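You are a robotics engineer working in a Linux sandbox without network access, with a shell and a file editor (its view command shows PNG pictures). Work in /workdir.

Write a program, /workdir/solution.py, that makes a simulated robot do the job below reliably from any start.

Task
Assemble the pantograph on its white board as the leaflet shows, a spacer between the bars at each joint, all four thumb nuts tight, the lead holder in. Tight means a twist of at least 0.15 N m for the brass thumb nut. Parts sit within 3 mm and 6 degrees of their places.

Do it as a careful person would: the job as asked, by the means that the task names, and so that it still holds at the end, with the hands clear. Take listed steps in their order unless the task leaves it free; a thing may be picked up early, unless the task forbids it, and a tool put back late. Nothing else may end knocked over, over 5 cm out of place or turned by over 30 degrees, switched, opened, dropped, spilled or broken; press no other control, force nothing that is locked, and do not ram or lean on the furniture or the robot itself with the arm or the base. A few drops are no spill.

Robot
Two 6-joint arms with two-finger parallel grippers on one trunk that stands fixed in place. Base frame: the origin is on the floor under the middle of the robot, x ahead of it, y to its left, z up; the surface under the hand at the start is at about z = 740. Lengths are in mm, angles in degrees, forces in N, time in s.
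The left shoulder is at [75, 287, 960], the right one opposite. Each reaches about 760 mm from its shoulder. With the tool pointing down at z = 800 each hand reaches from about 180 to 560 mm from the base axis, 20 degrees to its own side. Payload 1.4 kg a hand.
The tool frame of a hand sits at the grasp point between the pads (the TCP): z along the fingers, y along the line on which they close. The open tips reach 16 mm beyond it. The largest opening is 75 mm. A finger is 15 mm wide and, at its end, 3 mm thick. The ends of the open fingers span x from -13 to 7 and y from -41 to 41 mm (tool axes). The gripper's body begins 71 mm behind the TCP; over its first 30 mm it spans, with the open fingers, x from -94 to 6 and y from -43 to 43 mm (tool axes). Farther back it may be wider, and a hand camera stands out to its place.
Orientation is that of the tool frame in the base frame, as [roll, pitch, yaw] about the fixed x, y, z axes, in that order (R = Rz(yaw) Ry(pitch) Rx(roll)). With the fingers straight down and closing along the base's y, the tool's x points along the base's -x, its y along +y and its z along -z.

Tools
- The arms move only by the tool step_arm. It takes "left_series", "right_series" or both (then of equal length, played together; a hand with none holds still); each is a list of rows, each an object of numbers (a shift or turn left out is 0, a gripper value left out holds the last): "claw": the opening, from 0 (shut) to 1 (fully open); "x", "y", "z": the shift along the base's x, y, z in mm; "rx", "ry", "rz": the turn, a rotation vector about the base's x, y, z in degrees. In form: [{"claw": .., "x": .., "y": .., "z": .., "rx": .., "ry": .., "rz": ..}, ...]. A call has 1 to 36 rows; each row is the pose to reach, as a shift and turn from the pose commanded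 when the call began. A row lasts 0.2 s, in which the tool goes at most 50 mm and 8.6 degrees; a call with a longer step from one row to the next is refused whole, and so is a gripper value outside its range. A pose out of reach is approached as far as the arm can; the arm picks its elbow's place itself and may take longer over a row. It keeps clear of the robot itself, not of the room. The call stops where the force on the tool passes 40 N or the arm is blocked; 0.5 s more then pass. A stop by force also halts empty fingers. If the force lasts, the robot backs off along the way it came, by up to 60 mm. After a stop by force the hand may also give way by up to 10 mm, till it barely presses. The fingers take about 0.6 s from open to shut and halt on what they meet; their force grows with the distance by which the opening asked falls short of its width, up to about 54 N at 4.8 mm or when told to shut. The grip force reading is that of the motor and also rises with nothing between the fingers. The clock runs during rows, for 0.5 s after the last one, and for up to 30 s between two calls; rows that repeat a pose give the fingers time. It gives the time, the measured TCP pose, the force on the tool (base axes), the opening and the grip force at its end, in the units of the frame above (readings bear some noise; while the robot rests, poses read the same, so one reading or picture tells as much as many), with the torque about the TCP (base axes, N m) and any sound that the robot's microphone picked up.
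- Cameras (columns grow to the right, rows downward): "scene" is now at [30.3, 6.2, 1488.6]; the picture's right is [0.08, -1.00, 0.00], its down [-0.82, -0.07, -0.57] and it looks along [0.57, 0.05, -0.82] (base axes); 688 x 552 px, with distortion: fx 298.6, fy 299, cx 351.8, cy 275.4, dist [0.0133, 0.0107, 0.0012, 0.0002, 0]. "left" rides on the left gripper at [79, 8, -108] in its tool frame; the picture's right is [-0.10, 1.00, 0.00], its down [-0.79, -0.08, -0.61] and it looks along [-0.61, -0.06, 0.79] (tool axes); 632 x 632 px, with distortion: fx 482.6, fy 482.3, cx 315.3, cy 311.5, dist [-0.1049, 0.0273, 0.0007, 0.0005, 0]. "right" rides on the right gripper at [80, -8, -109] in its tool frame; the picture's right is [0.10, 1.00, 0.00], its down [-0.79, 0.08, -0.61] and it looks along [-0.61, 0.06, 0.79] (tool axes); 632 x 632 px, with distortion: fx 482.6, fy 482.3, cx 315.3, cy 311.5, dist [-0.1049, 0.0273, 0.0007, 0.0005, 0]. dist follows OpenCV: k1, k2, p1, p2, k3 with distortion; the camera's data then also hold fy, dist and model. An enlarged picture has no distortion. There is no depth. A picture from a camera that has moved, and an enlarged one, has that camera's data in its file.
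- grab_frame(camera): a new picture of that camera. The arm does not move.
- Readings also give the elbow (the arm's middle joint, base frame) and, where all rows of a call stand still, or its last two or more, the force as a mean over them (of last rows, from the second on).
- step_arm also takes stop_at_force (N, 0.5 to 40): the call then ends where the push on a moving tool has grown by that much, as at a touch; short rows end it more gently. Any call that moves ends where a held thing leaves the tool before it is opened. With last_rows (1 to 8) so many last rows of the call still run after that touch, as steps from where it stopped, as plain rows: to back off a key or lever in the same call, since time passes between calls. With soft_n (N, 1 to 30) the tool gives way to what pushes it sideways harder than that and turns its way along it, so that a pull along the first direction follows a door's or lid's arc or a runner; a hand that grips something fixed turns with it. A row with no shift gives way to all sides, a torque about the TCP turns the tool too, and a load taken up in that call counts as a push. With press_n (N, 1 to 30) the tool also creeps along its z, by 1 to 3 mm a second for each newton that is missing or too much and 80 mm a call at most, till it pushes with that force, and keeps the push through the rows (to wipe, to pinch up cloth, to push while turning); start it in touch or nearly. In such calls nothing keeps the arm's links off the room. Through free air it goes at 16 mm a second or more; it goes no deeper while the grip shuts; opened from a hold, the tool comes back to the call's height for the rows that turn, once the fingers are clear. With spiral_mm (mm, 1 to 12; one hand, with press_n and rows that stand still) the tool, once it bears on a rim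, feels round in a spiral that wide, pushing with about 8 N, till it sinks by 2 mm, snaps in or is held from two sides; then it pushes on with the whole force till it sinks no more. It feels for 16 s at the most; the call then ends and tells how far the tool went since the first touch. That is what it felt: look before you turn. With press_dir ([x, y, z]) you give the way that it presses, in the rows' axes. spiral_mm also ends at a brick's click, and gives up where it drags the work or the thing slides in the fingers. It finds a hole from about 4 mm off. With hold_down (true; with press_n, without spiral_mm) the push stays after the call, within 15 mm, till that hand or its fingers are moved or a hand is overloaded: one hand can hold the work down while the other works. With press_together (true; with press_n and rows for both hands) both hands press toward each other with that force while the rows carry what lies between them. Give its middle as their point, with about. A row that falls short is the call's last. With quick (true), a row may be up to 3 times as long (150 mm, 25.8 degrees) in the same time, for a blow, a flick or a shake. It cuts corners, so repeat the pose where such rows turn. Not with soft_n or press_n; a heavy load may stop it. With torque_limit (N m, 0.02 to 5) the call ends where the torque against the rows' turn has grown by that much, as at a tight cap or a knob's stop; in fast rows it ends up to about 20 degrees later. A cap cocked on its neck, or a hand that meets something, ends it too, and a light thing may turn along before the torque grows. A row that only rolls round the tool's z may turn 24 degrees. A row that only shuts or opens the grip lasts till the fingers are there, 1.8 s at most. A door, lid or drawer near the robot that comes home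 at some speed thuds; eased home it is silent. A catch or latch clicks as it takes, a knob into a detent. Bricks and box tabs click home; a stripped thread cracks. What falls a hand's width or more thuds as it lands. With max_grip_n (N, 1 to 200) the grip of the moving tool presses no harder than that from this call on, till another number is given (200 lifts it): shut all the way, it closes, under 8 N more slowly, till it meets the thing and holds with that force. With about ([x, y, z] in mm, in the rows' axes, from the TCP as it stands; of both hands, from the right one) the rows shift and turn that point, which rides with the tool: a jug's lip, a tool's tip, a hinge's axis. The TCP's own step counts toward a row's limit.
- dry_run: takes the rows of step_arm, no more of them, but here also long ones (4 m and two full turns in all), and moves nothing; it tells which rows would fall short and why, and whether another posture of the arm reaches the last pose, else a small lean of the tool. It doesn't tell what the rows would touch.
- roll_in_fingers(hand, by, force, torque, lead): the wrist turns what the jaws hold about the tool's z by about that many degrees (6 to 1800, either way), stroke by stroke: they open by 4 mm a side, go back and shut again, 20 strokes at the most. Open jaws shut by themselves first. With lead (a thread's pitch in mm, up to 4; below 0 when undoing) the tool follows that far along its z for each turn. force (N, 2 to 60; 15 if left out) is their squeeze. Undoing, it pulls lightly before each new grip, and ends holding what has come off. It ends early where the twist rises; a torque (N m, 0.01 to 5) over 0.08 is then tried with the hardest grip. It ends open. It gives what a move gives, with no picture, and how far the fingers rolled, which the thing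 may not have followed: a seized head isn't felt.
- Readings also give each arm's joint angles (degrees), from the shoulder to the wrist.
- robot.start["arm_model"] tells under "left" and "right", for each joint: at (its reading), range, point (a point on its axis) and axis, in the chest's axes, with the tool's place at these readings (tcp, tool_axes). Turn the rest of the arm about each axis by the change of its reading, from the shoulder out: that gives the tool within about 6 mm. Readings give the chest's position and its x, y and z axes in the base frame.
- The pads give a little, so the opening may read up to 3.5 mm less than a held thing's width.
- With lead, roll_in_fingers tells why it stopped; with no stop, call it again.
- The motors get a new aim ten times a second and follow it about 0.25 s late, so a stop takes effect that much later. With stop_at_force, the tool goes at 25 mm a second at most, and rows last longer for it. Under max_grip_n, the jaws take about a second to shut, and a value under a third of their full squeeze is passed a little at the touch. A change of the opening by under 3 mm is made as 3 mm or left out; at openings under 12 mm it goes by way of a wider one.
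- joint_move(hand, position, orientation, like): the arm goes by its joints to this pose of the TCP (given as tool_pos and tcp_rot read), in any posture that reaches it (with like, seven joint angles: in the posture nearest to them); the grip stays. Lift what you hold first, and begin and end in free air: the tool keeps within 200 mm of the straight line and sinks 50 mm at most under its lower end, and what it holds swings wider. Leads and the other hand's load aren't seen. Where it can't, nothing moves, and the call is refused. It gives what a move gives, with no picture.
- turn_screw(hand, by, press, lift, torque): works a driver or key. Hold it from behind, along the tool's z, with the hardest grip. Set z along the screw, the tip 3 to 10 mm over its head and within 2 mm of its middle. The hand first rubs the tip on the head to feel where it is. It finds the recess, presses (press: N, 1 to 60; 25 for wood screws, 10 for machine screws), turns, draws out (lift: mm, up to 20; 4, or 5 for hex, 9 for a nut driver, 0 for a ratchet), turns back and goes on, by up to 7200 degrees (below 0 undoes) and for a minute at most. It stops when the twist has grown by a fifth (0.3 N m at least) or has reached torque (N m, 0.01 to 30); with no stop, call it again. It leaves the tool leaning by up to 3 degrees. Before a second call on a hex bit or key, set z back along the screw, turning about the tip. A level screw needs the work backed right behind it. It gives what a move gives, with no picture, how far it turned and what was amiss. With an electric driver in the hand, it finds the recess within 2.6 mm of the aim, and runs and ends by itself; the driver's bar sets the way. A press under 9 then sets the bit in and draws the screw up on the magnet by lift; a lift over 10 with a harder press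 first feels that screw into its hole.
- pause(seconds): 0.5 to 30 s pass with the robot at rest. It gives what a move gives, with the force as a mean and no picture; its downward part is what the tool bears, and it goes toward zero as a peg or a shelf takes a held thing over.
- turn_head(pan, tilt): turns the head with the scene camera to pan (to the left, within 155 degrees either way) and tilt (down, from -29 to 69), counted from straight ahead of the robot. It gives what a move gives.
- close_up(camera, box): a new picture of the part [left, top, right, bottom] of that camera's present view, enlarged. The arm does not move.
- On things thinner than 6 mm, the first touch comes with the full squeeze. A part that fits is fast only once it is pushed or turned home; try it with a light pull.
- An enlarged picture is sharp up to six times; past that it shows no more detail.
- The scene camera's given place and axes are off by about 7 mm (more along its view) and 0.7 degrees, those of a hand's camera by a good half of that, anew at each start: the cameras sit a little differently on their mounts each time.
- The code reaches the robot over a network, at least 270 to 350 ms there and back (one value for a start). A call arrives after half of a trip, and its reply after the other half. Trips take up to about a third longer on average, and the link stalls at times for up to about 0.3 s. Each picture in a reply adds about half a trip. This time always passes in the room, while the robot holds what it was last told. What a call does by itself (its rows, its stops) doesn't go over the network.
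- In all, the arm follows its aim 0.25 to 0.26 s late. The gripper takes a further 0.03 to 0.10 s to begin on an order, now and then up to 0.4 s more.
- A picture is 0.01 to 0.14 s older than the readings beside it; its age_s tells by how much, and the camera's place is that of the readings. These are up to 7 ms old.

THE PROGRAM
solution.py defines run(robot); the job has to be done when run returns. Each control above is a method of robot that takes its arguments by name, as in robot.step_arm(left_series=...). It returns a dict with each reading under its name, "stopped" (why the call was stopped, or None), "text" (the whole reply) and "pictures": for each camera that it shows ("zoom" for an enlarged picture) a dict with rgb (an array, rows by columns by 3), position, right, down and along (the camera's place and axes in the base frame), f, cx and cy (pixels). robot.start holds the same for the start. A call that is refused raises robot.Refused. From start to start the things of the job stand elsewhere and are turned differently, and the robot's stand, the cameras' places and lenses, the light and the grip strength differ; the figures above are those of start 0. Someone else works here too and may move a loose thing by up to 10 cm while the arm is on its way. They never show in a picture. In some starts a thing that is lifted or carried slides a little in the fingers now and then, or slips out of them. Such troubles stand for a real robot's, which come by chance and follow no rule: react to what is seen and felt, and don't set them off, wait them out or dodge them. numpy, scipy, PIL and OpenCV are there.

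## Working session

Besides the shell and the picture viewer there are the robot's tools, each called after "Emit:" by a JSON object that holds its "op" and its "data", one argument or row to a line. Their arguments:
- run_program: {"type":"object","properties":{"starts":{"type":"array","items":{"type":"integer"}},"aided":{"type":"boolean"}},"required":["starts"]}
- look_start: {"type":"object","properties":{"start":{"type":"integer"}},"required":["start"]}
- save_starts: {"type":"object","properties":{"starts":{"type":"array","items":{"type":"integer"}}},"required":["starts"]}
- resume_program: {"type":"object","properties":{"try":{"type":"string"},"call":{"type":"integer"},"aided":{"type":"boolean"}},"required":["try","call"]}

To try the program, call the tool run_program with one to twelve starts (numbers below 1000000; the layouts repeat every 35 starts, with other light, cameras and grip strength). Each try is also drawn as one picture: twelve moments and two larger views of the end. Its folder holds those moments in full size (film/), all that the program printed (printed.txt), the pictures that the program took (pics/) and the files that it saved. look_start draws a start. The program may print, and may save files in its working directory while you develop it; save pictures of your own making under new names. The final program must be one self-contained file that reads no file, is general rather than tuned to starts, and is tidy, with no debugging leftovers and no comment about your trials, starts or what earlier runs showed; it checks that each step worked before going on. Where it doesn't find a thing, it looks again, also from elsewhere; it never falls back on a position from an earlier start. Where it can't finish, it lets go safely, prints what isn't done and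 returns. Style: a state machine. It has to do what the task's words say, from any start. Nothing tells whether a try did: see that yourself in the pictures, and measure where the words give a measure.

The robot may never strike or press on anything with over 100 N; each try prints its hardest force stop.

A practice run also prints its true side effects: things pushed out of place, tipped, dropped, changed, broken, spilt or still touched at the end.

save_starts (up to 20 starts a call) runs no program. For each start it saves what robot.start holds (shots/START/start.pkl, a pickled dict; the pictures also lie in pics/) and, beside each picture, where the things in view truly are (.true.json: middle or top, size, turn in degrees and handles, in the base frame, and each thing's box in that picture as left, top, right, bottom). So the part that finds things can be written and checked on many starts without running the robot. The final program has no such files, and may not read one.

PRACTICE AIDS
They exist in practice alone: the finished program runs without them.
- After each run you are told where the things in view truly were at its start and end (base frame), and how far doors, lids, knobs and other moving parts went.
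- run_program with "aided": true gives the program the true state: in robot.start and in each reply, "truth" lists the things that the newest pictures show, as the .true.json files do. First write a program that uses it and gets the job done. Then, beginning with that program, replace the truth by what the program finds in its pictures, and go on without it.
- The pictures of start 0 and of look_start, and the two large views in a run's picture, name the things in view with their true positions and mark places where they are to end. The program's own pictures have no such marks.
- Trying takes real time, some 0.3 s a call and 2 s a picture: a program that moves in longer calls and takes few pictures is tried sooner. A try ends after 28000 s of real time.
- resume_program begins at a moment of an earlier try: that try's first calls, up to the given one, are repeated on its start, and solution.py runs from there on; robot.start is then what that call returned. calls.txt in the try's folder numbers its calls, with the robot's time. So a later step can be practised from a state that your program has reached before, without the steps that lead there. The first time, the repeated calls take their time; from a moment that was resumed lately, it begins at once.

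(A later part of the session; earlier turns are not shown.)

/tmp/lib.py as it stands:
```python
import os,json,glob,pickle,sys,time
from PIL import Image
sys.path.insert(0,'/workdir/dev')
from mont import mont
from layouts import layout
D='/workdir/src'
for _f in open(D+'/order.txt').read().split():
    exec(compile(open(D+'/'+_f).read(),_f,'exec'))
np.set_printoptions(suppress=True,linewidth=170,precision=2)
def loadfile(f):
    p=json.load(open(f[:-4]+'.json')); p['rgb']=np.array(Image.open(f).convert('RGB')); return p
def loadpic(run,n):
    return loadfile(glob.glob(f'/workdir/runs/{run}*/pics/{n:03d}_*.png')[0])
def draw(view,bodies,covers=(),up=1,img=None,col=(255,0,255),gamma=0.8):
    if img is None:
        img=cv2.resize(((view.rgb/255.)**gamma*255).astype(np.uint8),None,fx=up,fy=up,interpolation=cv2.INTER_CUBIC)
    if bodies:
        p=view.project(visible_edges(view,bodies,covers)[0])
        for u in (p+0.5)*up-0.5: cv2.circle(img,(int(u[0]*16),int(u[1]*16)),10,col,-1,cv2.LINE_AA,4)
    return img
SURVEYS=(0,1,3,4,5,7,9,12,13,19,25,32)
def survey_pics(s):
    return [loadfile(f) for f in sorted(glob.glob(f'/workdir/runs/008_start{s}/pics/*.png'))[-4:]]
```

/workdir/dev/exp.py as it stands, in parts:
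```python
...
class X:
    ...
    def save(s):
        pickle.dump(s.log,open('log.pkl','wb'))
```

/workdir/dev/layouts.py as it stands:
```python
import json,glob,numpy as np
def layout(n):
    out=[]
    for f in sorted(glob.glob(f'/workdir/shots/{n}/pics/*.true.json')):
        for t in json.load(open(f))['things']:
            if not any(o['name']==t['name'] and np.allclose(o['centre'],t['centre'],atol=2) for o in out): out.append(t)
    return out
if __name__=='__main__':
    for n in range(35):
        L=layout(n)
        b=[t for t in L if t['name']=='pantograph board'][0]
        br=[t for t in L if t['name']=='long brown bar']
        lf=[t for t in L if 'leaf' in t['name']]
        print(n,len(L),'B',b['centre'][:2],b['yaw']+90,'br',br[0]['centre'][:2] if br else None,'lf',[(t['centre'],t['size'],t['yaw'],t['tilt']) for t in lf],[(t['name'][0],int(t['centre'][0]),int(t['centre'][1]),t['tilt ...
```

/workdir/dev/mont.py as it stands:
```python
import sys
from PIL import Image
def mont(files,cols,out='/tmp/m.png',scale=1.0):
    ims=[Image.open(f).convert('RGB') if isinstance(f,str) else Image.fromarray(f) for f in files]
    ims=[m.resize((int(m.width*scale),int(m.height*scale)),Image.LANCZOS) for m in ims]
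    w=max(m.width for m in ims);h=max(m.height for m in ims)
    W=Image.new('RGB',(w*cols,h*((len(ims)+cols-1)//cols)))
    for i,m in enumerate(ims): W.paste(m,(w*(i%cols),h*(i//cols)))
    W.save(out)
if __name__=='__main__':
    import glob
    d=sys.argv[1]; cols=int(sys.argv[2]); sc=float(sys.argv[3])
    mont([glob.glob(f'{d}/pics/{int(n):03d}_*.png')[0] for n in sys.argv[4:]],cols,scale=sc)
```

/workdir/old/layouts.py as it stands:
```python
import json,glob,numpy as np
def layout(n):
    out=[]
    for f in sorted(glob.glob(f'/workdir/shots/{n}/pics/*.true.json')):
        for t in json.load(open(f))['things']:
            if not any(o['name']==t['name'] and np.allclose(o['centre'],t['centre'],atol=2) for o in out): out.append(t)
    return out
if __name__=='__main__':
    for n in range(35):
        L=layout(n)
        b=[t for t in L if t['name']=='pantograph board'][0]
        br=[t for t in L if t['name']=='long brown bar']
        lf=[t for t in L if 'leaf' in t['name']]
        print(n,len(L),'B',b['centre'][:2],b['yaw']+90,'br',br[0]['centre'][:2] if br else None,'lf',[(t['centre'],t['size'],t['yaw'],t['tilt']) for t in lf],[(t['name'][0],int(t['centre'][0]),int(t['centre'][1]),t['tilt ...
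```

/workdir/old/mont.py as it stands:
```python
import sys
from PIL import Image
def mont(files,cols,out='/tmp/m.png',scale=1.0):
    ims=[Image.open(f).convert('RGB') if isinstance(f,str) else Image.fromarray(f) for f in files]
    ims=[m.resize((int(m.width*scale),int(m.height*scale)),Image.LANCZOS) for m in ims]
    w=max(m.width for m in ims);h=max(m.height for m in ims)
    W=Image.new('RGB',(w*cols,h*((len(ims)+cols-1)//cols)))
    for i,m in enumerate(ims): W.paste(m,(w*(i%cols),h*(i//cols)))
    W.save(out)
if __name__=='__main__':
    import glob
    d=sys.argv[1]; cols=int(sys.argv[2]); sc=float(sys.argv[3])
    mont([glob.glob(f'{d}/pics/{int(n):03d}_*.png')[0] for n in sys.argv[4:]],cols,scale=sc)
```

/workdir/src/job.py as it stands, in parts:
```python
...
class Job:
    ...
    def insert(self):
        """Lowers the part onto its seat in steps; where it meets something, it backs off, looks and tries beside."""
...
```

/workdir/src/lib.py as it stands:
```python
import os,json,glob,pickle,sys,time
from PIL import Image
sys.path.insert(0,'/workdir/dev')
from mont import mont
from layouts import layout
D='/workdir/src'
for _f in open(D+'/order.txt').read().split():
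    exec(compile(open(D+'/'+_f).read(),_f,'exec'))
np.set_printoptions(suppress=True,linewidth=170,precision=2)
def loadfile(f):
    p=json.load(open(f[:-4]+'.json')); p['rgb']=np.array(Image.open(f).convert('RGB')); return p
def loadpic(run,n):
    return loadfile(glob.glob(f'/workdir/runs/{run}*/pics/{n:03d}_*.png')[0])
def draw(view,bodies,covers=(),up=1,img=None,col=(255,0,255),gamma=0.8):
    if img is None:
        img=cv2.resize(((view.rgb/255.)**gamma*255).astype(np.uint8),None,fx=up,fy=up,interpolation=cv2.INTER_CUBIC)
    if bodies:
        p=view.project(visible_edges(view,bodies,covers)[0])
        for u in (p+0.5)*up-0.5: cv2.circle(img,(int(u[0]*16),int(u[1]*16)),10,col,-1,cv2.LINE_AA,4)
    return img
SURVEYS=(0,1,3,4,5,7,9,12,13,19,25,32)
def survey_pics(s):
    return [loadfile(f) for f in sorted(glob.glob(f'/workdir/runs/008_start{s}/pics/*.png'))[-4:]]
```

View /tmp/m.png

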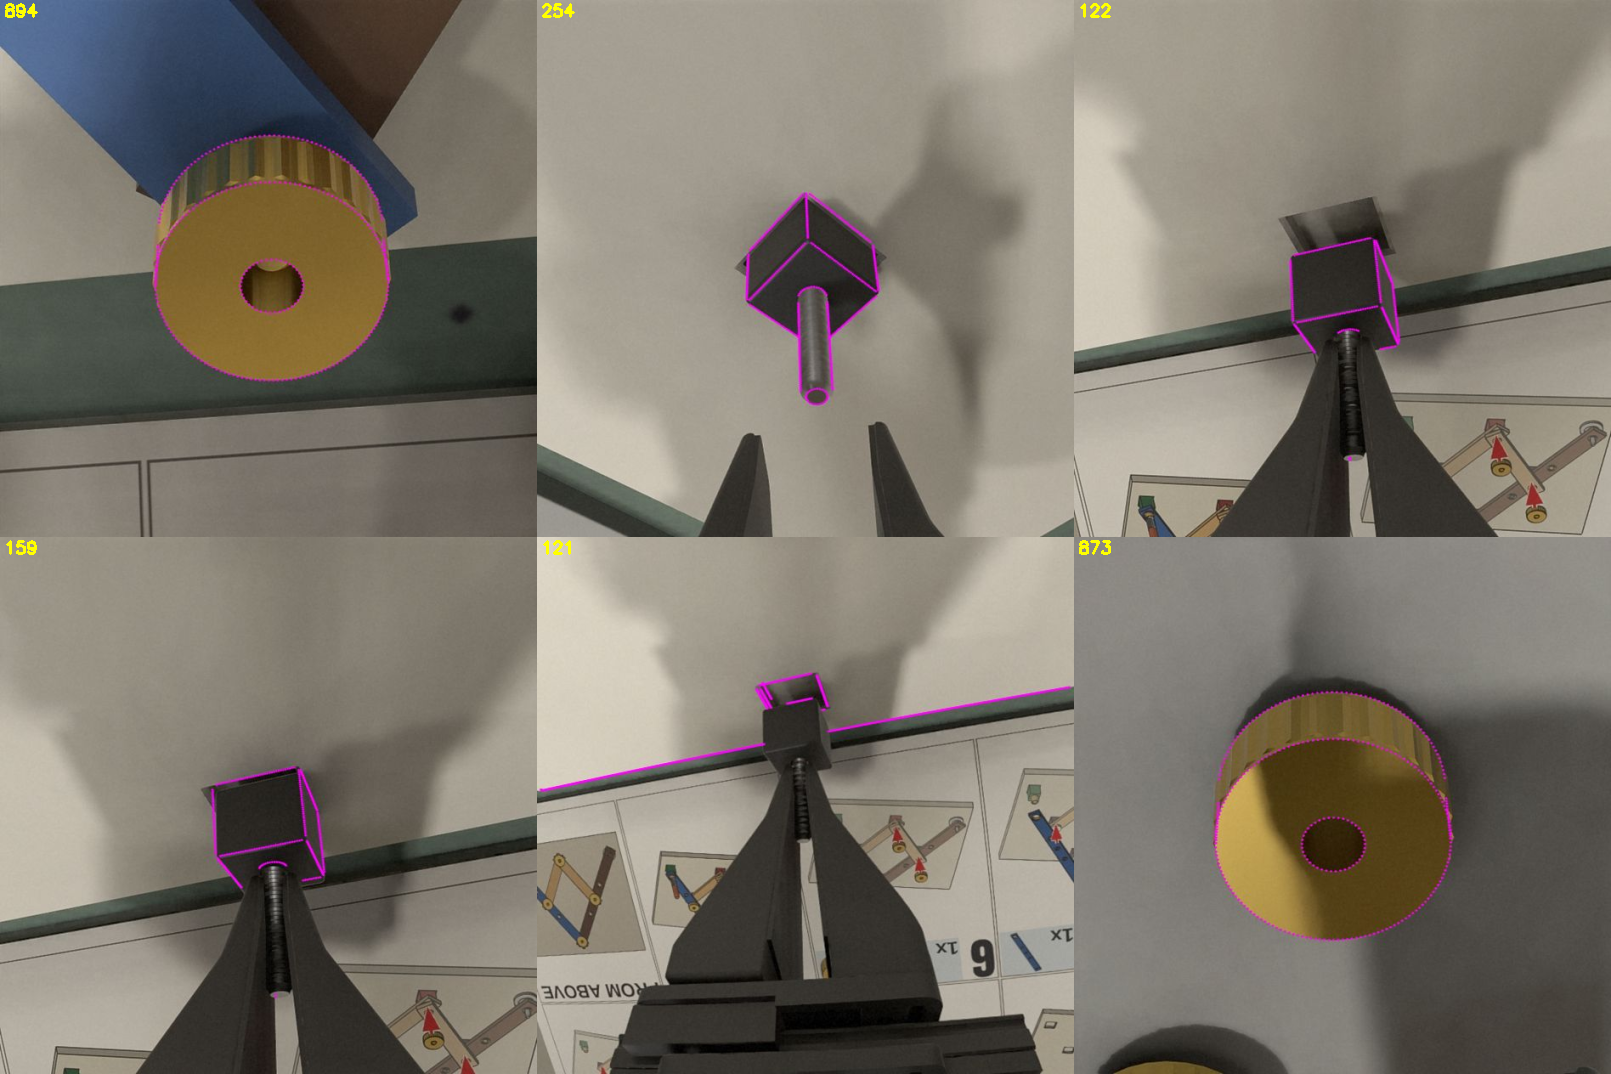

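```bash
cd /workdir; sed -n '/^\[629 /,/^\[661 /p' runs/021_start31/log.txt | grep -v "settle \|==" | cut -c1-200; python3 - <<'EOF'
import sys; sys.path.insert(0,'/workdir/src')
from lib import *
def pic(n): return loadpic('021_start31',n+1)['rgb']
ims=[]
for n,box in ((86,(200,160,460,420)),(107,(190,130,450,390)),(79,(170,130,470,430)),(122,(180,190,440,450))):
    im=pic(n)[box[1]:box[3],box[0]:box[2]]
    im=cv2.resize(im,(700,700),interpolation=cv2.INTER_CUBIC)
    ims.append((np.clip(im/np.percentile(im,99.5),0,1)**0.7*255).astype(np.uint8))
Image.fromarray(np.vstack([np.hstack(ims[:2]),np.hstack(ims[2:])])).save('/tmp/m2.png')
EOF
```

```text
[629 1398s] loose spacer [-0.6  0.1  0.4  0.1  0.2  8.4] 0.97 236 truth [378.0, -290.0, 759.0] tilt 0 yaw -90.0 d [-2.5 -1.7  0.4] mytilt 0.1
[631 1402s]    settled [ 0.8 -0.7  0.2 -0.2  0.   0.1] lag [ 0.8 -0.7  0.2 -0.2  0.   0.1]
[632 1404s] gripped 18.5 [-0.5 -0.2  0.2 -0.2  0.3  0.1]
[634 1405s] load spacer [ 0.9  0.1 -0.2  1.2  0.1 -0.4] 0.75 156 truth [380.0, -289.0, 808.0] tilt 1 yaw -90.0 d [-2.4 -2.   0.7] mytilt 1.1
[634 1405s] INSERT spacer on the right joint lean 20.14
[636 1410s] board [-2.1 -2.   0.  -0.2  0.1 -0.2] 0.84 1232
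[637 1410s] load spacer [-7.   1.3 15.1  0.1 10.2  0.2] 0.57 164 truth [441.0, 32.0, 817.0] tilt 1 yaw -135.0 d [  7.4   8.4 -11. ] mytilt 10.1
[637 1410s] bearer [-0.2 -0.1 -0.1 -0.  -0.  -0. ] 0.93 57
[640 1416s]    settled [ 0.5 -0.   1.3  0.1  0.1  0.1] lag [ 0.  -0.7 -0.1 -0.2  0.2  0.2]
[641 1419s]   step (0, 0) 16.5 over 1.66 off [-0.   0.2 18.2  0.2  0.   0.2] F[-0.4, 0.4, 0.0] T[-0.01, -0.01, 0.02] gap 18.5
[642 1421s]   step (0, 0) 10.0 over 2.36 off [ 0.5  0.5 12.4  0.2  0.   0.2] F[-0.4, 0.7, 0.2] T[-0.01, 0.0, 0.02] gap 18.5
[643 1423s]   step (0, 0) 7.0 over 5.08 off [ 5.   4.9 12.1  1.1 -1.   0.2] F[-2.8, -1.8, 6.1] T[-0.04, -0.04, -0.01] gap 18.5
[645 1424s] board [ 2.4  2.4 -1.5 -0.   0.2  0.8] 0.78 611
[646 1424s] load spacer [  9.6  -1.1 -13.5   0.4 -10.4   0.5] 0.75 157 truth [432.0, 22.0, 798.0] tilt 11 yaw -135.0 d [-2.8 -2.4 -0.6] mytilt 11.2
[646 1424s] bearer [ 0.1  0.2 -0.   0.   0.   0.1] 0.81 42
[653 1436s]    settled [ 1.2  0.6  0.5  0.1 -0.1  0.1] lag [ 9.8  6.7  4.6  1.6 -2.1  0.2]
[654 1438s]   step (0, 0) 7.0 over 0.32 off [ 3.2  4.   7.3  0.8 -0.7  0.2] F[1.6, 1.5, 4.9] T[-0.01, 0.03, 0.04] gap 18.5
[658 1442s] mounted spacer [-0.4  0.1 17.8  1.9 -2.5  0. ] 0.23 224 truth [470.0, 68.0, 758.0] tilt 0 yaw -71.0 d [-33.4 -38.7  35.8] mytilt 3.1
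[660 1444s] board [-2.1 -1.6  0.3 -0.   0.  -0.6] 0.67 1420
[661 1444s] mounted spacer [ 0.3  0.9 -1.2  0.3  4.8  0.1] 0.23 142 truth [470.0, 68.0, 758.0] tilt 0 yaw -71.0 d [-32.5 -37.8  16.8] mytilt 4.8
```

View /tmp/m2.png

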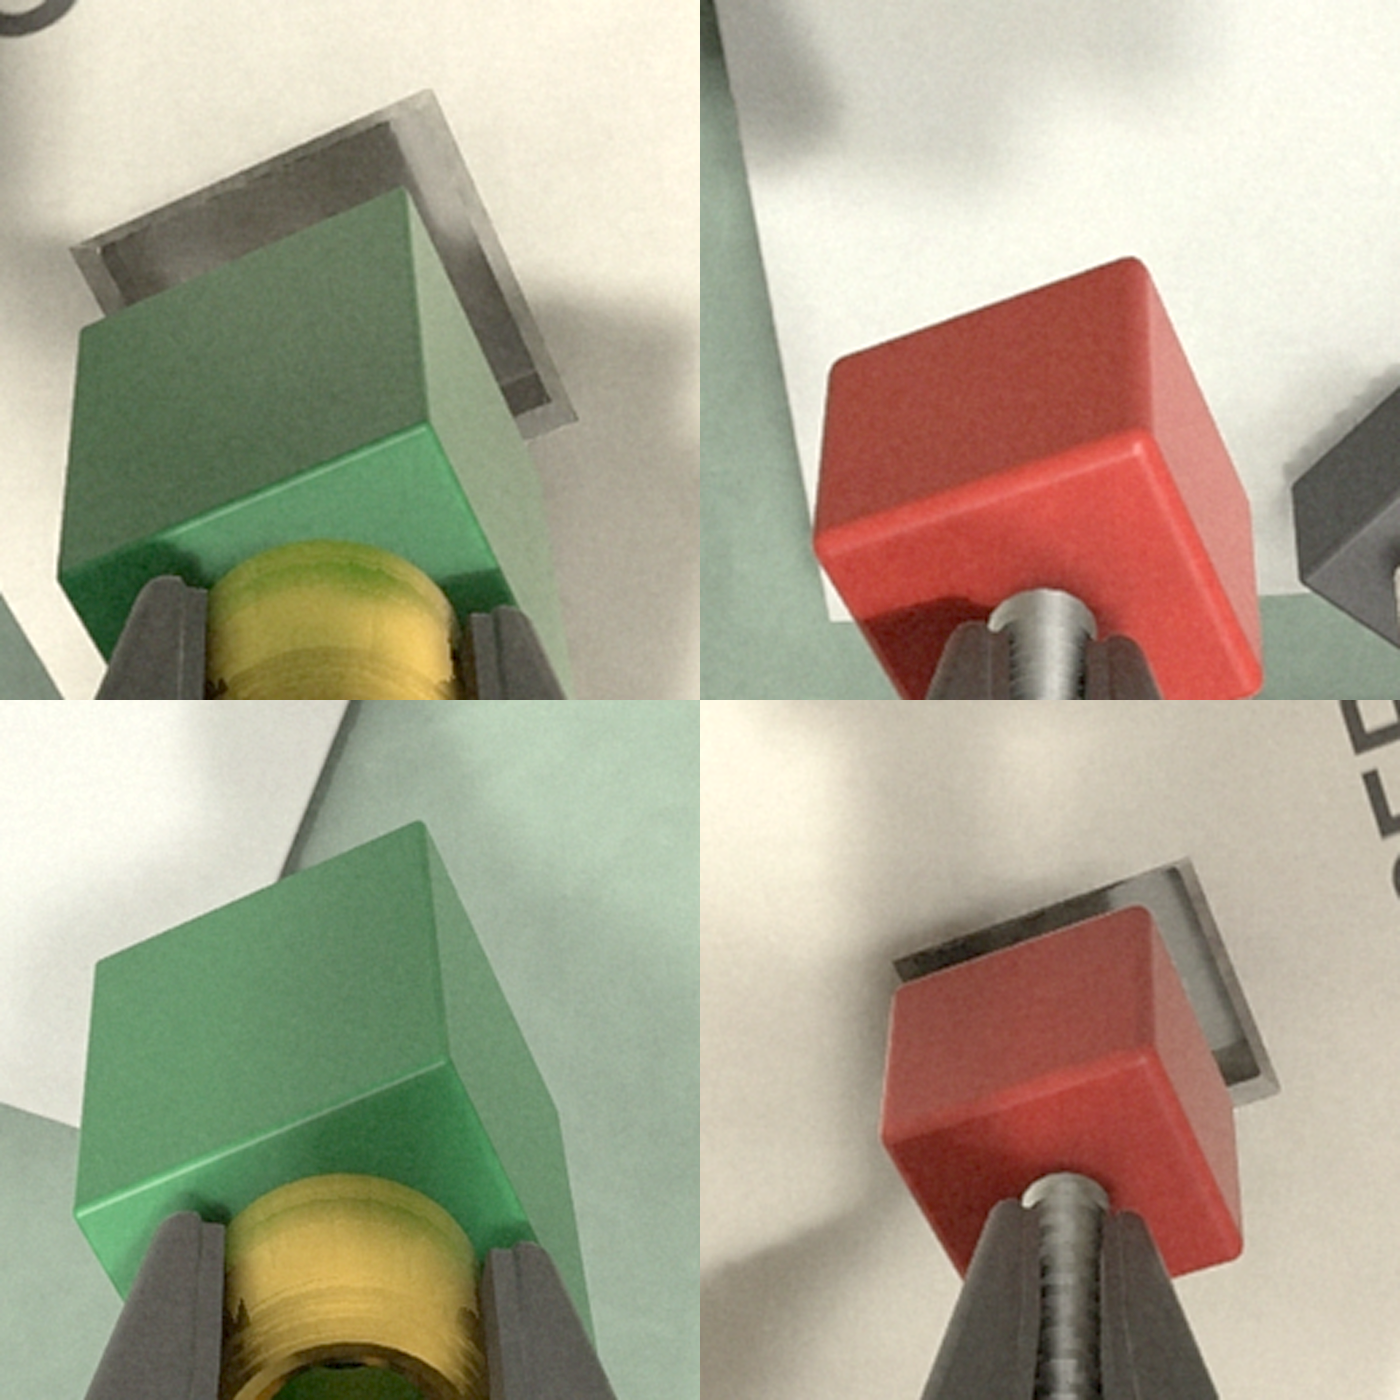

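```bash
cd /workdir; ls; wc -l src/*.py; cat src/geometry.py src/shapes.py src/camera.py
```

```text
dev
old
pics
runs
shots
solution.py
src
start0
   176 src/arm.py
    12 src/build.py
   187 src/camera.py
   164 src/geometry.py
   134 src/harness.py
   282 src/job.py
   185 src/kinds.py
    23 src/lib.py
    13 src/ovs.py
    94 src/parts.py
   109 src/planner.py
   286 src/scene.py
   167 src/shapes.py
   102 src/sight.py
    63 src/t_plan.py
    34 src/t_survey.py
  2031 total
"""Assembles the pantograph: pivots, lower bars, spacers, upper bars, thumb nuts, lead holder.

Things are found by fitting models of their edges to the pictures. The white board is the
reference for all places, and each arm is calibrated against it. Lengths are in mm, angles
in degrees; a pose is a 4 x 4 matrix, and most helpers also take stacks of them.
"""
import functools
import itertools
import math
from dataclasses import dataclass, field
from enum import Enum, auto

import cv2
import numpy as np
from scipy.spatial import ConvexHull
from scipy.spatial.transform import Rotation
from scipy.stats.qmc import Halton


# ---------------------------------------------------------------- poses

IDENTITY = np.eye(3)
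EX, EY, EZ = IDENTITY


def norm(vectors):
    return np.linalg.norm(vectors, axis=-1)


def unit(vectors):
    return vectors / (norm(vectors)[..., None] + 1e-12)


def stack(*columns):
    return np.stack(np.broadcast_arrays(*columns), -1).astype(float)


def turn(axis, angle):
    """The rotation about a coordinate axis (0, 1 or 2)."""
    c, s = np.cos(np.radians(angle)), np.sin(np.radians(angle))
    R = np.tile(IDENTITY, np.shape(angle) + (1, 1))
    i, j = (axis + 1) % 3, (axis + 2) % 3
    R[..., i, i], R[..., i, j], R[..., j, i], R[..., j, j] = c, -s, s, c
    return R


def rot(vector):
    matrices = Rotation.from_rotvec(np.radians(vector).reshape(-1, 3)).as_matrix()
    return matrices.reshape(np.shape(vector) + (3,))


def rotvec(R):
    return np.degrees(Rotation.from_matrix(R.reshape(-1, 3, 3)).as_rotvec()).reshape(R.shape[:-1])


def pose(R=IDENTITY, p=(0, 0, 0)):
    T = np.zeros(np.broadcast_shapes(np.shape(R)[:-2], np.shape(p)[:-1]) + (4, 4))
    T[..., :3, :3], T[..., :3, 3], T[..., 3, 3] = R, p, 1.0
    return T


def flat(x, y, z, yaw=0.0):
    return pose(turn(2, yaw), stack(x, y, z))


def inv(T):
    R = T[..., :3, :3].swapaxes(-1, -2)
    return pose(R, -(R @ T[..., :3, 3:])[..., 0])


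def apply(T, points):
    origin = T[..., :3, 3] if np.ndim(points) == 1 else T[..., None, :3, 3]
    return points @ T[..., :3, :3].swapaxes(-1, -2) + origin


def shifted(T, shift):
    return pose(T[..., :3, :3], T[..., :3, 3] + shift)


def raised(T, height):
    return shifted(T, stack(0, 0, height))


def difference(a, b):
    """The shift and the rotation vector that take pose b to pose a."""
    turned = rotvec(a[..., :3, :3] @ b[..., :3, :3].swapaxes(-1, -2))
    return np.concatenate([a[..., :3, 3] - b[..., :3, 3], turned], -1)


def displaced(T, change):
    return pose(rot(change[..., 3:]) @ T[..., :3, :3], T[..., :3, 3] + change[..., :3])


def twist(frame, vector):
    """The motion by a shift and a rotation vector that are given in a frame."""
    return frame @ pose(rot(vector[..., 3:]), vector[..., :3]) @ inv(frame)


def heading(vector):
    return np.degrees(np.arctan2(vector[..., 1], vector[..., 0]))


def tilt(T):
    return np.degrees(np.arccos(np.clip(T[..., 2, 2], -1, 1)))


def tool_rot(yaw, pitch):
    """Fingers down and the camera behind them, then leaning back by pitch and heading along yaw."""
    return turn(2, yaw) @ turn(1, 180.0 - np.asarray(pitch))


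def combinations(*values):
    return np.array(list(itertools.product(*values)), float)


def grid(*ranges):
    """All combinations of the values -half ... half in steps, for pairs (half, step); 0 stands for none."""
    return combinations(*[np.arange(-(r[0] // r[1]), r[0] // r[1] + 1) * r[1] if r else [0] for r in ranges])


# ---------------------------------------------------------------- kinematics

SIDE = {"left": 1.0, "right": -1.0}
ARM_BASE = {hand: np.array([60.0, 300.0 * side, 960.0]) for hand, side in SIDE.items()}
JOINT_LOW = np.array([-145.0, -85.0, 22.0, -86.5, 4.0, -116.0])
JOINT_HIGH = np.array([170.0, 115.0, 172.0, 86.5, 176.0, 116.0])
SHOULDER, UPPER_ARM, FOREARM, FOREARM_BEND, WRIST_LINK = 20.0, 264.0, 252.24, 13.76, 74.0
WRIST_IN_TOOL = np.array([-44.0, 0.0, -166.3])


def link_angles(q):
    """How far the upper arm, the forearm and the wrist link lean from the vertical, in radians."""
    return np.radians([q[..., 1], q[..., 1] + q[..., 2] - FOREARM_BEND, q[..., 1] + q[..., 2] + q[..., 3]])


def forward(hand, q):
    """The tool's pose for six joint angles."""
    side, (a, b, c) = SIDE[hand], link_angles(q)
    wrist = stack(SHOULDER + UPPER_ARM * np.sin(a) + FOREARM * np.sin(b) + WRIST_LINK * np.sin(c), 0,
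                  UPPER_ARM * np.cos(a) + FOREARM * np.cos(b) + WRIST_LINK * np.cos(c))
    R = turn(1, np.degrees(c)) @ turn(0, -side * (q[..., 4] - 90)) @ turn(2, -side * q[..., 5])
    return pose(turn(2, -side * q[..., 0]), ARM_BASE[hand]) @ pose(R, wrist - R @ WRIST_IN_TOOL)


def inverse(hand, T):
    """The joint angles for a pose, elbow up; out of reach, the arm is stretched toward it."""
    side, wrist = SIDE[hand], apply(T, WRIST_IN_TOOL) - ARM_BASE[hand]
    R = turn(2, -heading(wrist)) @ T[..., :3, :3]
    lean = np.arctan2(R[..., 0, 2], R[..., 2, 2]) % (2 * np.pi)
    swing, roll = np.arcsin(np.clip(-R[..., 1, 2], -1, 1)), np.arctan2(R[..., 1, 0], R[..., 1, 1])
    out = norm(wrist[..., :2]) - SHOULDER - WRIST_LINK * np.sin(lean)
    up = wrist[..., 2] - WRIST_LINK * np.cos(lean)
    bend = np.arccos(np.clip((out ** 2 + up ** 2 - UPPER_ARM ** 2 - FOREARM ** 2) / (2 * UPPER_ARM * FOREARM), -1, 1))
    rise = np.arctan2(out, up) - np.arctan2(FOREARM * np.sin(bend), UPPER_ARM + FOREARM * np.cos(bend))
    q = np.degrees(stack(-side * np.radians(heading(wrist)), rise, bend, lean - rise - bend, -side * swing, -side * roll))
    return q + [0, 0, FOREARM_BEND, -FOREARM_BEND, 90, 0]


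def gravity_loads(hand, q):
    """Rough torques (N m) that the arm's own weight puts on its joints."""
    (a, b, c), swing = link_angles(q), np.radians(q[..., 4] - 90)
    wrist = (0.8 + 0.52 * np.cos(swing)) * np.sin(c)
    elbow = wrist + 4.9 * np.sin(b)
    return stack(0, elbow + 7.9 * np.sin(a), elbow, wrist, 0.52 * np.sin(swing) * np.cos(c), 0)
# ---------------------------------------------------------------- shapes

CONVEX, CONCAVE, ROD_LEFT, ROD_RIGHT = range(4)


class Solid:
    """A convex body."""

    def __init__(self, corners):
        self.corners = np.asarray(corners, float)
        hull = ConvexHull(self.corners)
        self.planes, self.faces = np.unique(np.round(hull.equations, 5), axis=0), self.corners[hull.simplices]
        self.centre = (self.corners.min(0) + self.corners.max(0)) / 2
        self.radius = norm(self.corners - self.centre).max()

    def skin(self, spacing):
        """Points all over its surface, about that far apart, its corners among them."""
        points = [self.corners]
        for a, b, c in self.faces:
            count = math.ceil(2 * max(norm(a - b), norm(b - c), norm(c - a)) / spacing)
            shares = combinations(range(count + 1), range(count + 1)) / count
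            points.append(a + shares[shares.sum(1) <= 1.0001] @ np.array([b - a, c - a]))
        points = np.concatenate(points)
        points = points[np.argsort(-self.depth(points, 2), kind="stable")]
        _, first = np.unique(np.round((points - self.centre) / spacing), axis=0, return_index=True)
        return np.unique(np.r_[self.corners, points[first]], axis=0)

    def depth(self, points, rank=1):
        """How far points lie outside the nearest face (or the second nearest); below 0 inside."""
        return np.sort(points @ self.planes[:, :3].T + self.planes[:, 3], -1)[..., -rank]


class Shape:
    """A rigid thing as convex solids (for hiding and touching) and sampled edges (for fitting)."""

    STEP = 0.5

    def __init__(self):
        self.solids, self.edges = [], np.zeros((0, 14))

    def _add(self, points, tangents, first, second, radius, mode):
        columns = [np.broadcast_to(c, points.shape) for c in (points, tangents, first, second)]
        self.edges = np.r_[self.edges, np.hstack(columns + [np.broadcast_to([radius, mode], (len(points), 2))])]
        return self

    def line(self, a, b, first=EZ, second=0.0, radius=0.0, mode=CONVEX):
        """An edge between faces with the normals first and second, rounded by radius."""
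        a, b = np.asarray(a, float), np.asarray(b, float)
        count = max(1, int(norm(b - a) / self.STEP))
        return self._add(a + np.outer((np.arange(count) + 0.5) / count, b - a), unit(b - a), first, second, radius, mode)

    def ring(self, radius, z, up=1.0, out=1.0, mode=CONVEX, at=(0, 0)):
        radial = turn(2, np.linspace(0, 360, int(2 * np.pi * radius / self.STEP), endpoint=False)) @ EX
        return self._add(radial * radius + [*at, z], np.cross(EZ, radial), EZ * up, radial * out, 0.0, mode)

    def rod(self, radius, low, high, at=(0, 0)):
        for mode in (ROD_LEFT, ROD_RIGHT):
            self.line([*at, low], [*at, high], 0.0, 0.0, radius, mode)
        return self

    def hull(self, corners):
        self.solids.append(Solid(corners))
        return self

    def block(self, low, high):
        return self.hull(combinations(*zip(low, high)))

    def drum(self, radius, low, high, at=(0, 0)):
        rim = turn(2, np.arange(0, 360, 22.5)) @ EX * radius
        return self.hull(np.r_[rim + [*at, low], rim + [*at, high]])

    def box(self, low, high, radius=0.0, foot=True):
        """A block with its twelve edges, rounded by radius; those of its foot may be left out."""
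        inner = np.array([low, high], float) + [[radius], [-radius]]
        for k, si, sj in itertools.product(range(3), (0, 1), (0, 1)):
            i, j, ends = (k + 1) % 3, (k + 2) % 3, inner.copy()
            ends[:, i], ends[:, j] = inner[si, i], inner[sj, j]
            if foot or ends[1, 2] > inner[0, 2]:
                self.line(*ends, IDENTITY[i] * (2 * si - 1), IDENTITY[j] * (2 * sj - 1), radius)
        return self.block(low, high)

    def skin(self):
        return np.concatenate([solid.skin(4.0) for solid in self.solids])

    def outline(self, eye, stride):
        """The edge points that face an eye, their tangents and, on the silhouette, the way out."""
        e = self.edges[stride // 2::stride]
        point, tangent, first, second, radius, mode = e[:, :3], e[:, 3:6], e[:, 6:9], e[:, 9:12], e[:, 12:13], e[:, 13]
        ray = unit(eye - point)
        facing = stack((first * ray).sum(1), (second * ray).sum(1))
        is_rod, crease, across = mode >= ROD_LEFT, (facing > 0.02).all(1), np.cross(tangent, ray)
        keep = np.where(mode == CONCAVE, (facing > 0.12).all(1), (facing > 0.02).any(1) | is_rod) & (norm(across) > 0.2)
        sign = np.where(is_rod, np.where(mode == ROD_LEFT, 1.0, -1.0), np.sign((across * (first + second)).sum(1)))
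        out = np.where(crease[:, None], (first + second) * 0.7071, unit(across) * sign[:, None])
        rim = (~crease & (norm(second) > 0) | is_rod)[:, None]
        return (point + radius * out)[keep], tangent[keep], (out * rim)[keep]


@dataclass(eq=False)
class Body:
    """A shape at a pose. As a cover it counts as larger by margin."""
    shape: Shape
    pose: np.ndarray
    margin: float = -0.35


def moved(bodies, motion):
    return [Body(body.shape, motion @ body.pose, body.margin) for body in bodies]


def hidden(points, eye, bodies):
    """Which points lie behind one of the bodies, as seen from the eye."""
    result = np.zeros(len(points), bool)
    for body in bodies:
        start, rays = apply(inv(body.pose), eye), (points - eye) @ body.pose[:3, :3]
        squares = (rays * rays).sum(1)
        for solid in body.shape.solids:
            share = np.clip(rays @ (solid.centre - start) / squares, 0, 1)
            near = norm(start + rays * share[:, None] - solid.centre) < solid.radius + abs(body.margin)
            index = np.flatnonzero(near & ~result)
            if len(index):
                slope = rays[index] @ solid.planes[:, :3].T
                slope[np.abs(slope) < 1e-9] = 1e-9
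                cut = (body.margin - solid.planes[:, :3] @ start - solid.planes[:, 3]) / slope
                enter, leave = np.where(slope < 0, cut, 0).max(1), np.where(slope > 0, cut, 1).min(1)
                result[index] = np.maximum(enter, 0) < np.minimum(leave, 1)
    return result


class Relief:
    """The height of everything on the table, on a grid of millimetres."""

    LOW, SIZE = np.array([-100, -850]), np.array([1100, 1700])

    def __init__(self, bodies, ground):
        self.levels = {0: np.full(self.SIZE, ground, np.float32)}
        for body in bodies:
            for solid in body.shape.solids:
                self._draw(solid, body.pose)

    def _draw(self, solid, T):
        corners = apply(T, solid.corners)[:, :2] - self.LOW
        low, high = (np.clip(v, 0, self.SIZE).astype(int) for v in (corners.min(0), corners.max(0) + 2))
        x, y = np.ogrid[low[0]:high[0], low[1]:high[1]]
        top, bottom = np.inf, -np.inf
        for a, b, c, d in solid.planes @ inv(T):
            z = -(a * (x + self.LOW[0]) + b * (y + self.LOW[1]) + d) / (c if abs(c) > 1e-6 else 1e-6)
            top, bottom = (top, np.maximum(bottom, z)) if c < -1e-6 else (np.minimum(top, z), bottom)
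        patch = self.levels[0][low[0]:high[0], low[1]:high[1]]
        patch[:] = np.where(top > bottom, np.maximum(patch, top), patch)

    def height(self, points, reach=0):
        """The greatest height within a reach of each point."""
        if reach not in self.levels:
            outline = cv2.getStructuringElement(cv2.MORPH_ELLIPSE if reach < 16 else cv2.MORPH_RECT, (2 * reach + 1,) * 2)
            self.levels[reach] = cv2.dilate(self.levels[0], outline)
        i, j = (np.clip(points[..., k] + (0.5 - self.LOW[k]), 0, self.SIZE[k] - 1).astype(np.int32) for k in (0, 1))
        return self.levels[reach][i, j]

    def clearance(self, poses, points, reach=0):
        """For each pose, the least height of points that ride with it over what is within their reach."""
        stacked, points, least = poses.reshape(-1, 4, 4).astype(np.float32), points.astype(np.float32), []
        for chunk in np.array_split(stacked, len(stacked) * len(points) // 400000 + 1):
            placed = apply(chunk, points)
            least.append((placed[..., 2] - self.height(placed, reach)).min(-1))
        return np.concatenate(least).reshape(poses.shape[:-2])
# ---------------------------------------------------------------- pictures

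@dataclass(eq=False)
class View:
    """A picture with its lens, the pose of its camera and what may be in the way in it."""
    rgb: np.ndarray
    camera: np.ndarray
    focal: np.ndarray
    centre: np.ndarray
    dist: np.ndarray
    covers: tuple = ()
    source: "View" = None

    @classmethod
    def of(cls, picture):
        u, _, v = np.linalg.svd(np.column_stack([picture["right"], picture["down"], picture["along"]]))
        return cls(np.asarray(picture["rgb"]), pose(u @ v, picture["position"]),
                   stack(picture["f"], picture.get("fy", picture["f"])), stack(picture["cx"], picture["cy"]),
                   np.asarray(picture.get("dist", np.zeros(5)), float))

    @property
    def eye(self):
        return self.camera[:3, 3]

    @property
    def size(self):
        return np.array(self.rgb.shape[1::-1])

    def tone(self):
        return np.log(cv2.GaussianBlur(self.rgb.astype(np.float32), (0, 0), 0.6) + 40.0)

    def project(self, points):
        local = apply(inv(self.camera), points)
        x, y = (local[..., k] / np.maximum(local[..., 2], 1.0) for k in (0, 1))
        (k1, k2, p1, p2, _), r2 = self.dist, np.minimum(x * x + y * y, 2.5)
        gain = 1 + k1 * r2 + k2 * r2 * r2
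        bent = stack(x * gain + 2 * p1 * x * y + p2 * (r2 + 2 * x * x), y * gain + p1 * (r2 + 2 * y * y) + 2 * p2 * x * y)
        return bent * self.focal + self.centre

    def scale(self, point):
        """Pixels to the millimetre at a point."""
        return self.focal[0] / max(apply(inv(self.camera), point)[2], 20.0)

    def shows(self, points, border=4):
        pixels, ahead = self.project(points), apply(inv(self.camera), points)[..., 2] > 30
        inside = ahead & ((pixels > border) & (pixels < self.size - 1 - border)).all(-1)
        return inside if self.source is None else inside & self.source.shows(points, border)

    def crop(self, point, span, scale):
        """The picture of a span round a point that a camera turned toward it would take."""
        along = unit(point - self.eye)
        right = unit(np.cross(self.camera[:3, 1], along))
        camera = pose(np.column_stack([right, np.cross(along, right), along]), self.eye)
        count, distance = int(span * scale), norm(point - self.eye)
        steps = (np.arange(count) - (count - 1) / 2) / scale
        pixels = self.project(apply(camera, stack(steps[None], steps[:, None], distance)))
        rgb = cv2.GaussianBlur(self.rgb, (0, 0), max(0.4 * self.scale(point) / scale - 0.2, 0.1))
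        return View(sample(rgb, pixels), camera, np.full(2, scale * distance), np.full(2, (count - 1) / 2),
                    np.zeros(5), self.covers, self)


def sample(image, pixels):
    """The image's values at any array of pixels."""
    listed = np.asarray(pixels, np.float32).reshape(-1, 2)
    padded = np.r_[listed, np.zeros((-len(listed) % 1024 or 1024, 2), np.float32)].reshape(-1, 1024, 2)
    values = cv2.remap(image, padded[..., 0], padded[..., 1], cv2.INTER_LINEAR, borderMode=cv2.BORDER_REPLICATE)
    return values.reshape(padded.size // 2, -1)[:len(listed)].reshape(pixels.shape[:-1] + image.shape[2:])


def take_picture(robot, camera, lens=None, point=None, span=None):
    """A new picture; given a point and the camera's whole view as lens, enlarged to a span round it."""
    if point is None:
        return View.of(robot.grab_frame(camera=camera)["pictures"][camera])
    half = np.clip(span * lens.scale(point) / lens.size[0], 1 / 6, 0.99) * lens.size / 2
    centre = np.clip(lens.project(point), half, lens.size - half)
    box = [int(round(v)) for v in (*(centre - half), *(centre + half))]
    return View.of(robot.close_up(camera=camera, box=box)["pictures"]["zoom"])


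# ---------------------------------------------------------------- fitting edges

def visible_edges(view, bodies, covers=(), spacing=4.0):
    """The bodies' edge points that the view shows, with their tangents and ways out."""
    found = []
    for body in bodies:
        stride = int(np.clip(spacing / view.scale(body.pose[:3, 3]) / Shape.STEP, 1, 24))
        points, tangents, outward = body.shape.outline(apply(inv(body.pose), view.eye), stride)
        found.append(np.stack([apply(body.pose, points), tangents @ body.pose[:3, :3].T, outward @ body.pose[:3, :3].T]))
    edges = np.concatenate(found, 1)
    edges = edges[:, view.shows(edges[0])]
    return edges[:, ~hidden(edges[0], view.eye, [*bodies, *covers, *view.covers])]


def edge_normals(view, points, tangents):
    pixels = view.project(points)
    return pixels, unit(view.project(points + 0.2 * tangents) - pixels)[..., ::-1] * [-1, 1]


def gradient_products(tone, blur):
    """The structure tensor of the colours, scaled so that a step reads about its height squared."""
    soft, gain = cv2.GaussianBlur(tone, (0, 0), blur), 2.5 * math.hypot(blur, 1.0) / 8
    gx, gy = cv2.Sobel(soft, cv2.CV_32F, 1, 0) * gain, cv2.Sobel(soft, cv2.CV_32F, 0, 1) * gain
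    return np.dstack([(gx * gx).mean(2), (gx * gy).mean(2), (gy * gy).mean(2)])


def edge_strength(products, normals):
    """Between 0 and 1: how clearly edges with those normals run there."""
    (xx, xy, yy), (nx, ny) = np.moveaxis(products, -1, 0), np.moveaxis(normals.astype(np.float32), -1, 0)
    across = np.maximum(xx * nx * nx + 2 * xy * nx * ny + yy * ny * ny, 0)
    height, share = np.sqrt(across), across / (xx + yy + 1e-5)
    return height / (height + 0.08) * share * share * share


def nearest_edges(view, pixels, normals, reach):
    """For each point the offset along its normal to the likeliest edge, and that edge's height."""
    steps = np.arange(-reach - 2, reach + 3.0)
    line, along = pixels[:, None] + steps[:, None] * normals[:, None], normals[:, None, ::-1] * [1, -1]
    profile = np.mean([sample(view.tone, line + k * along) for k in range(-2, 3)], 0)
    slope = np.sqrt(((profile[:, 2:] - profile[:, :-2]) ** 2).mean(2))
    before, middle, after = slope[:, :-2], slope[:, 1:-1], slope[:, 2:]
    height = middle * ((middle >= before) & (middle > after))
    best = np.arange(len(pixels)), (height / (height + 0.1) * np.exp(-0.7 * (steps[2:-2] / reach) ** 2)).argmax(1)
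    shift = 0.5 * (before[best] - after[best]) / (before[best] - 2 * middle[best] + after[best] - 1e-9)
    return steps[2:-2][best[1]] + np.clip(shift, -0.5, 0.5), height[best]


@dataclass
class Fit:
    motion: np.ndarray
    vector: np.ndarray
    spread: np.ndarray
    support: float
    count: int


def fit_edges(shots, frame, sigma, start=np.zeros(6), reaches=(8, 6, 4, 3, 2, 2), covers=()):
    """Moves bodies together till their edges lie on those in the pictures.

    A shot is a view and the bodies in it; sigma is the expected size of the motion along and
    about the axes of the frame. The support is the share of edge points that found an edge.
    """
    vector, prior = np.array(start, float), np.diag(np.asarray(sigma, float) ** -2)
    for reach in reaches:
        motion = twist(frame, vector)
        nudges, rows = twist(frame, vector + 0.02 * np.eye(6)) @ inv(motion), []
        for view, bodies in shots:
            points, tangents, _ = visible_edges(view, moved(bodies, motion), covers)
            pixels, normals = edge_normals(view, points, tangents)
            slopes = ((view.project(apply(nudges, points)) - pixels) * normals).sum(-1) / 0.02
            rows.append(np.column_stack([*slopes, *nearest_edges(view, pixels, normals, reach)]))
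        J, miss, height = np.split(np.concatenate(rows), [6, 7], 1)
        if len(J) < 10:
            return Fit(motion, vector, np.asarray(sigma, float), 0.0, len(J))
        step = np.zeros((6, 1))
        for tolerance in np.geomspace(reach * 0.6, max(0.6, reach * 0.25), 5):
            weight = height ** 2 / (height ** 2 + 0.04 ** 2) / (1 + ((miss - J @ step) / tolerance) ** 2) ** 2
            information = J.T @ (J * weight) + prior
            step = np.linalg.solve(information, J.T @ (weight * miss) - prior @ vector[:, None])
        vector = vector + step[:, 0]
    support = float(np.mean((np.abs(miss - J @ step) < 1.2) & (height > 0.025)))
    return Fit(twist(frame, vector), vector, np.sqrt(np.diag(np.linalg.inv(information))), support, len(J))


def search_edges(view, bodies, frame, vectors, blur, covers=()):
    """The edge strength that the bodies gather under each of many trial motions."""
    points, tangents, _ = visible_edges(view, bodies, covers)
    if len(points) < 10:
        return np.zeros(len(vectors))
    chosen = np.linspace(0, len(points) - 1, min(len(points), 160)).astype(int)
    products, scores = gradient_products(view.tone, blur), []
    for motions in np.array_split(twist(frame, vectors), len(vectors) // 1500 + 1):
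        trial = apply(motions, points[chosen])
        pixels, normals = edge_normals(view, trial, apply(pose(motions[:, :3, :3]), tangents[chosen]))
        scores.append((edge_strength(sample(products, pixels), normals) * view.shows(trial)).mean(1))
    return np.concatenate(scores)


def align(shots, frame, sigma, vectors, blur=2.0, tries=2, covers=(), **options):
    """The best fit from the most promising of the trial motions."""
    scores = sum(search_edges(view, bodies, frame, vectors, blur, covers) for view, bodies in shots)
    steps, fits = [np.diff(np.unique(values)).min(initial=np.inf) for values in vectors.T], []
    for _ in range(min(tries, len(vectors))):
        start = vectors[scores.argmax()]
        fits.append(fit_edges(shots, frame, sigma, start, covers=covers, **options))
        scores[(np.abs(vectors - start) < 1.5 * np.array(steps)).all(1)] = -1.0
    return max(fits, key=lambda fit: fit.support)
```

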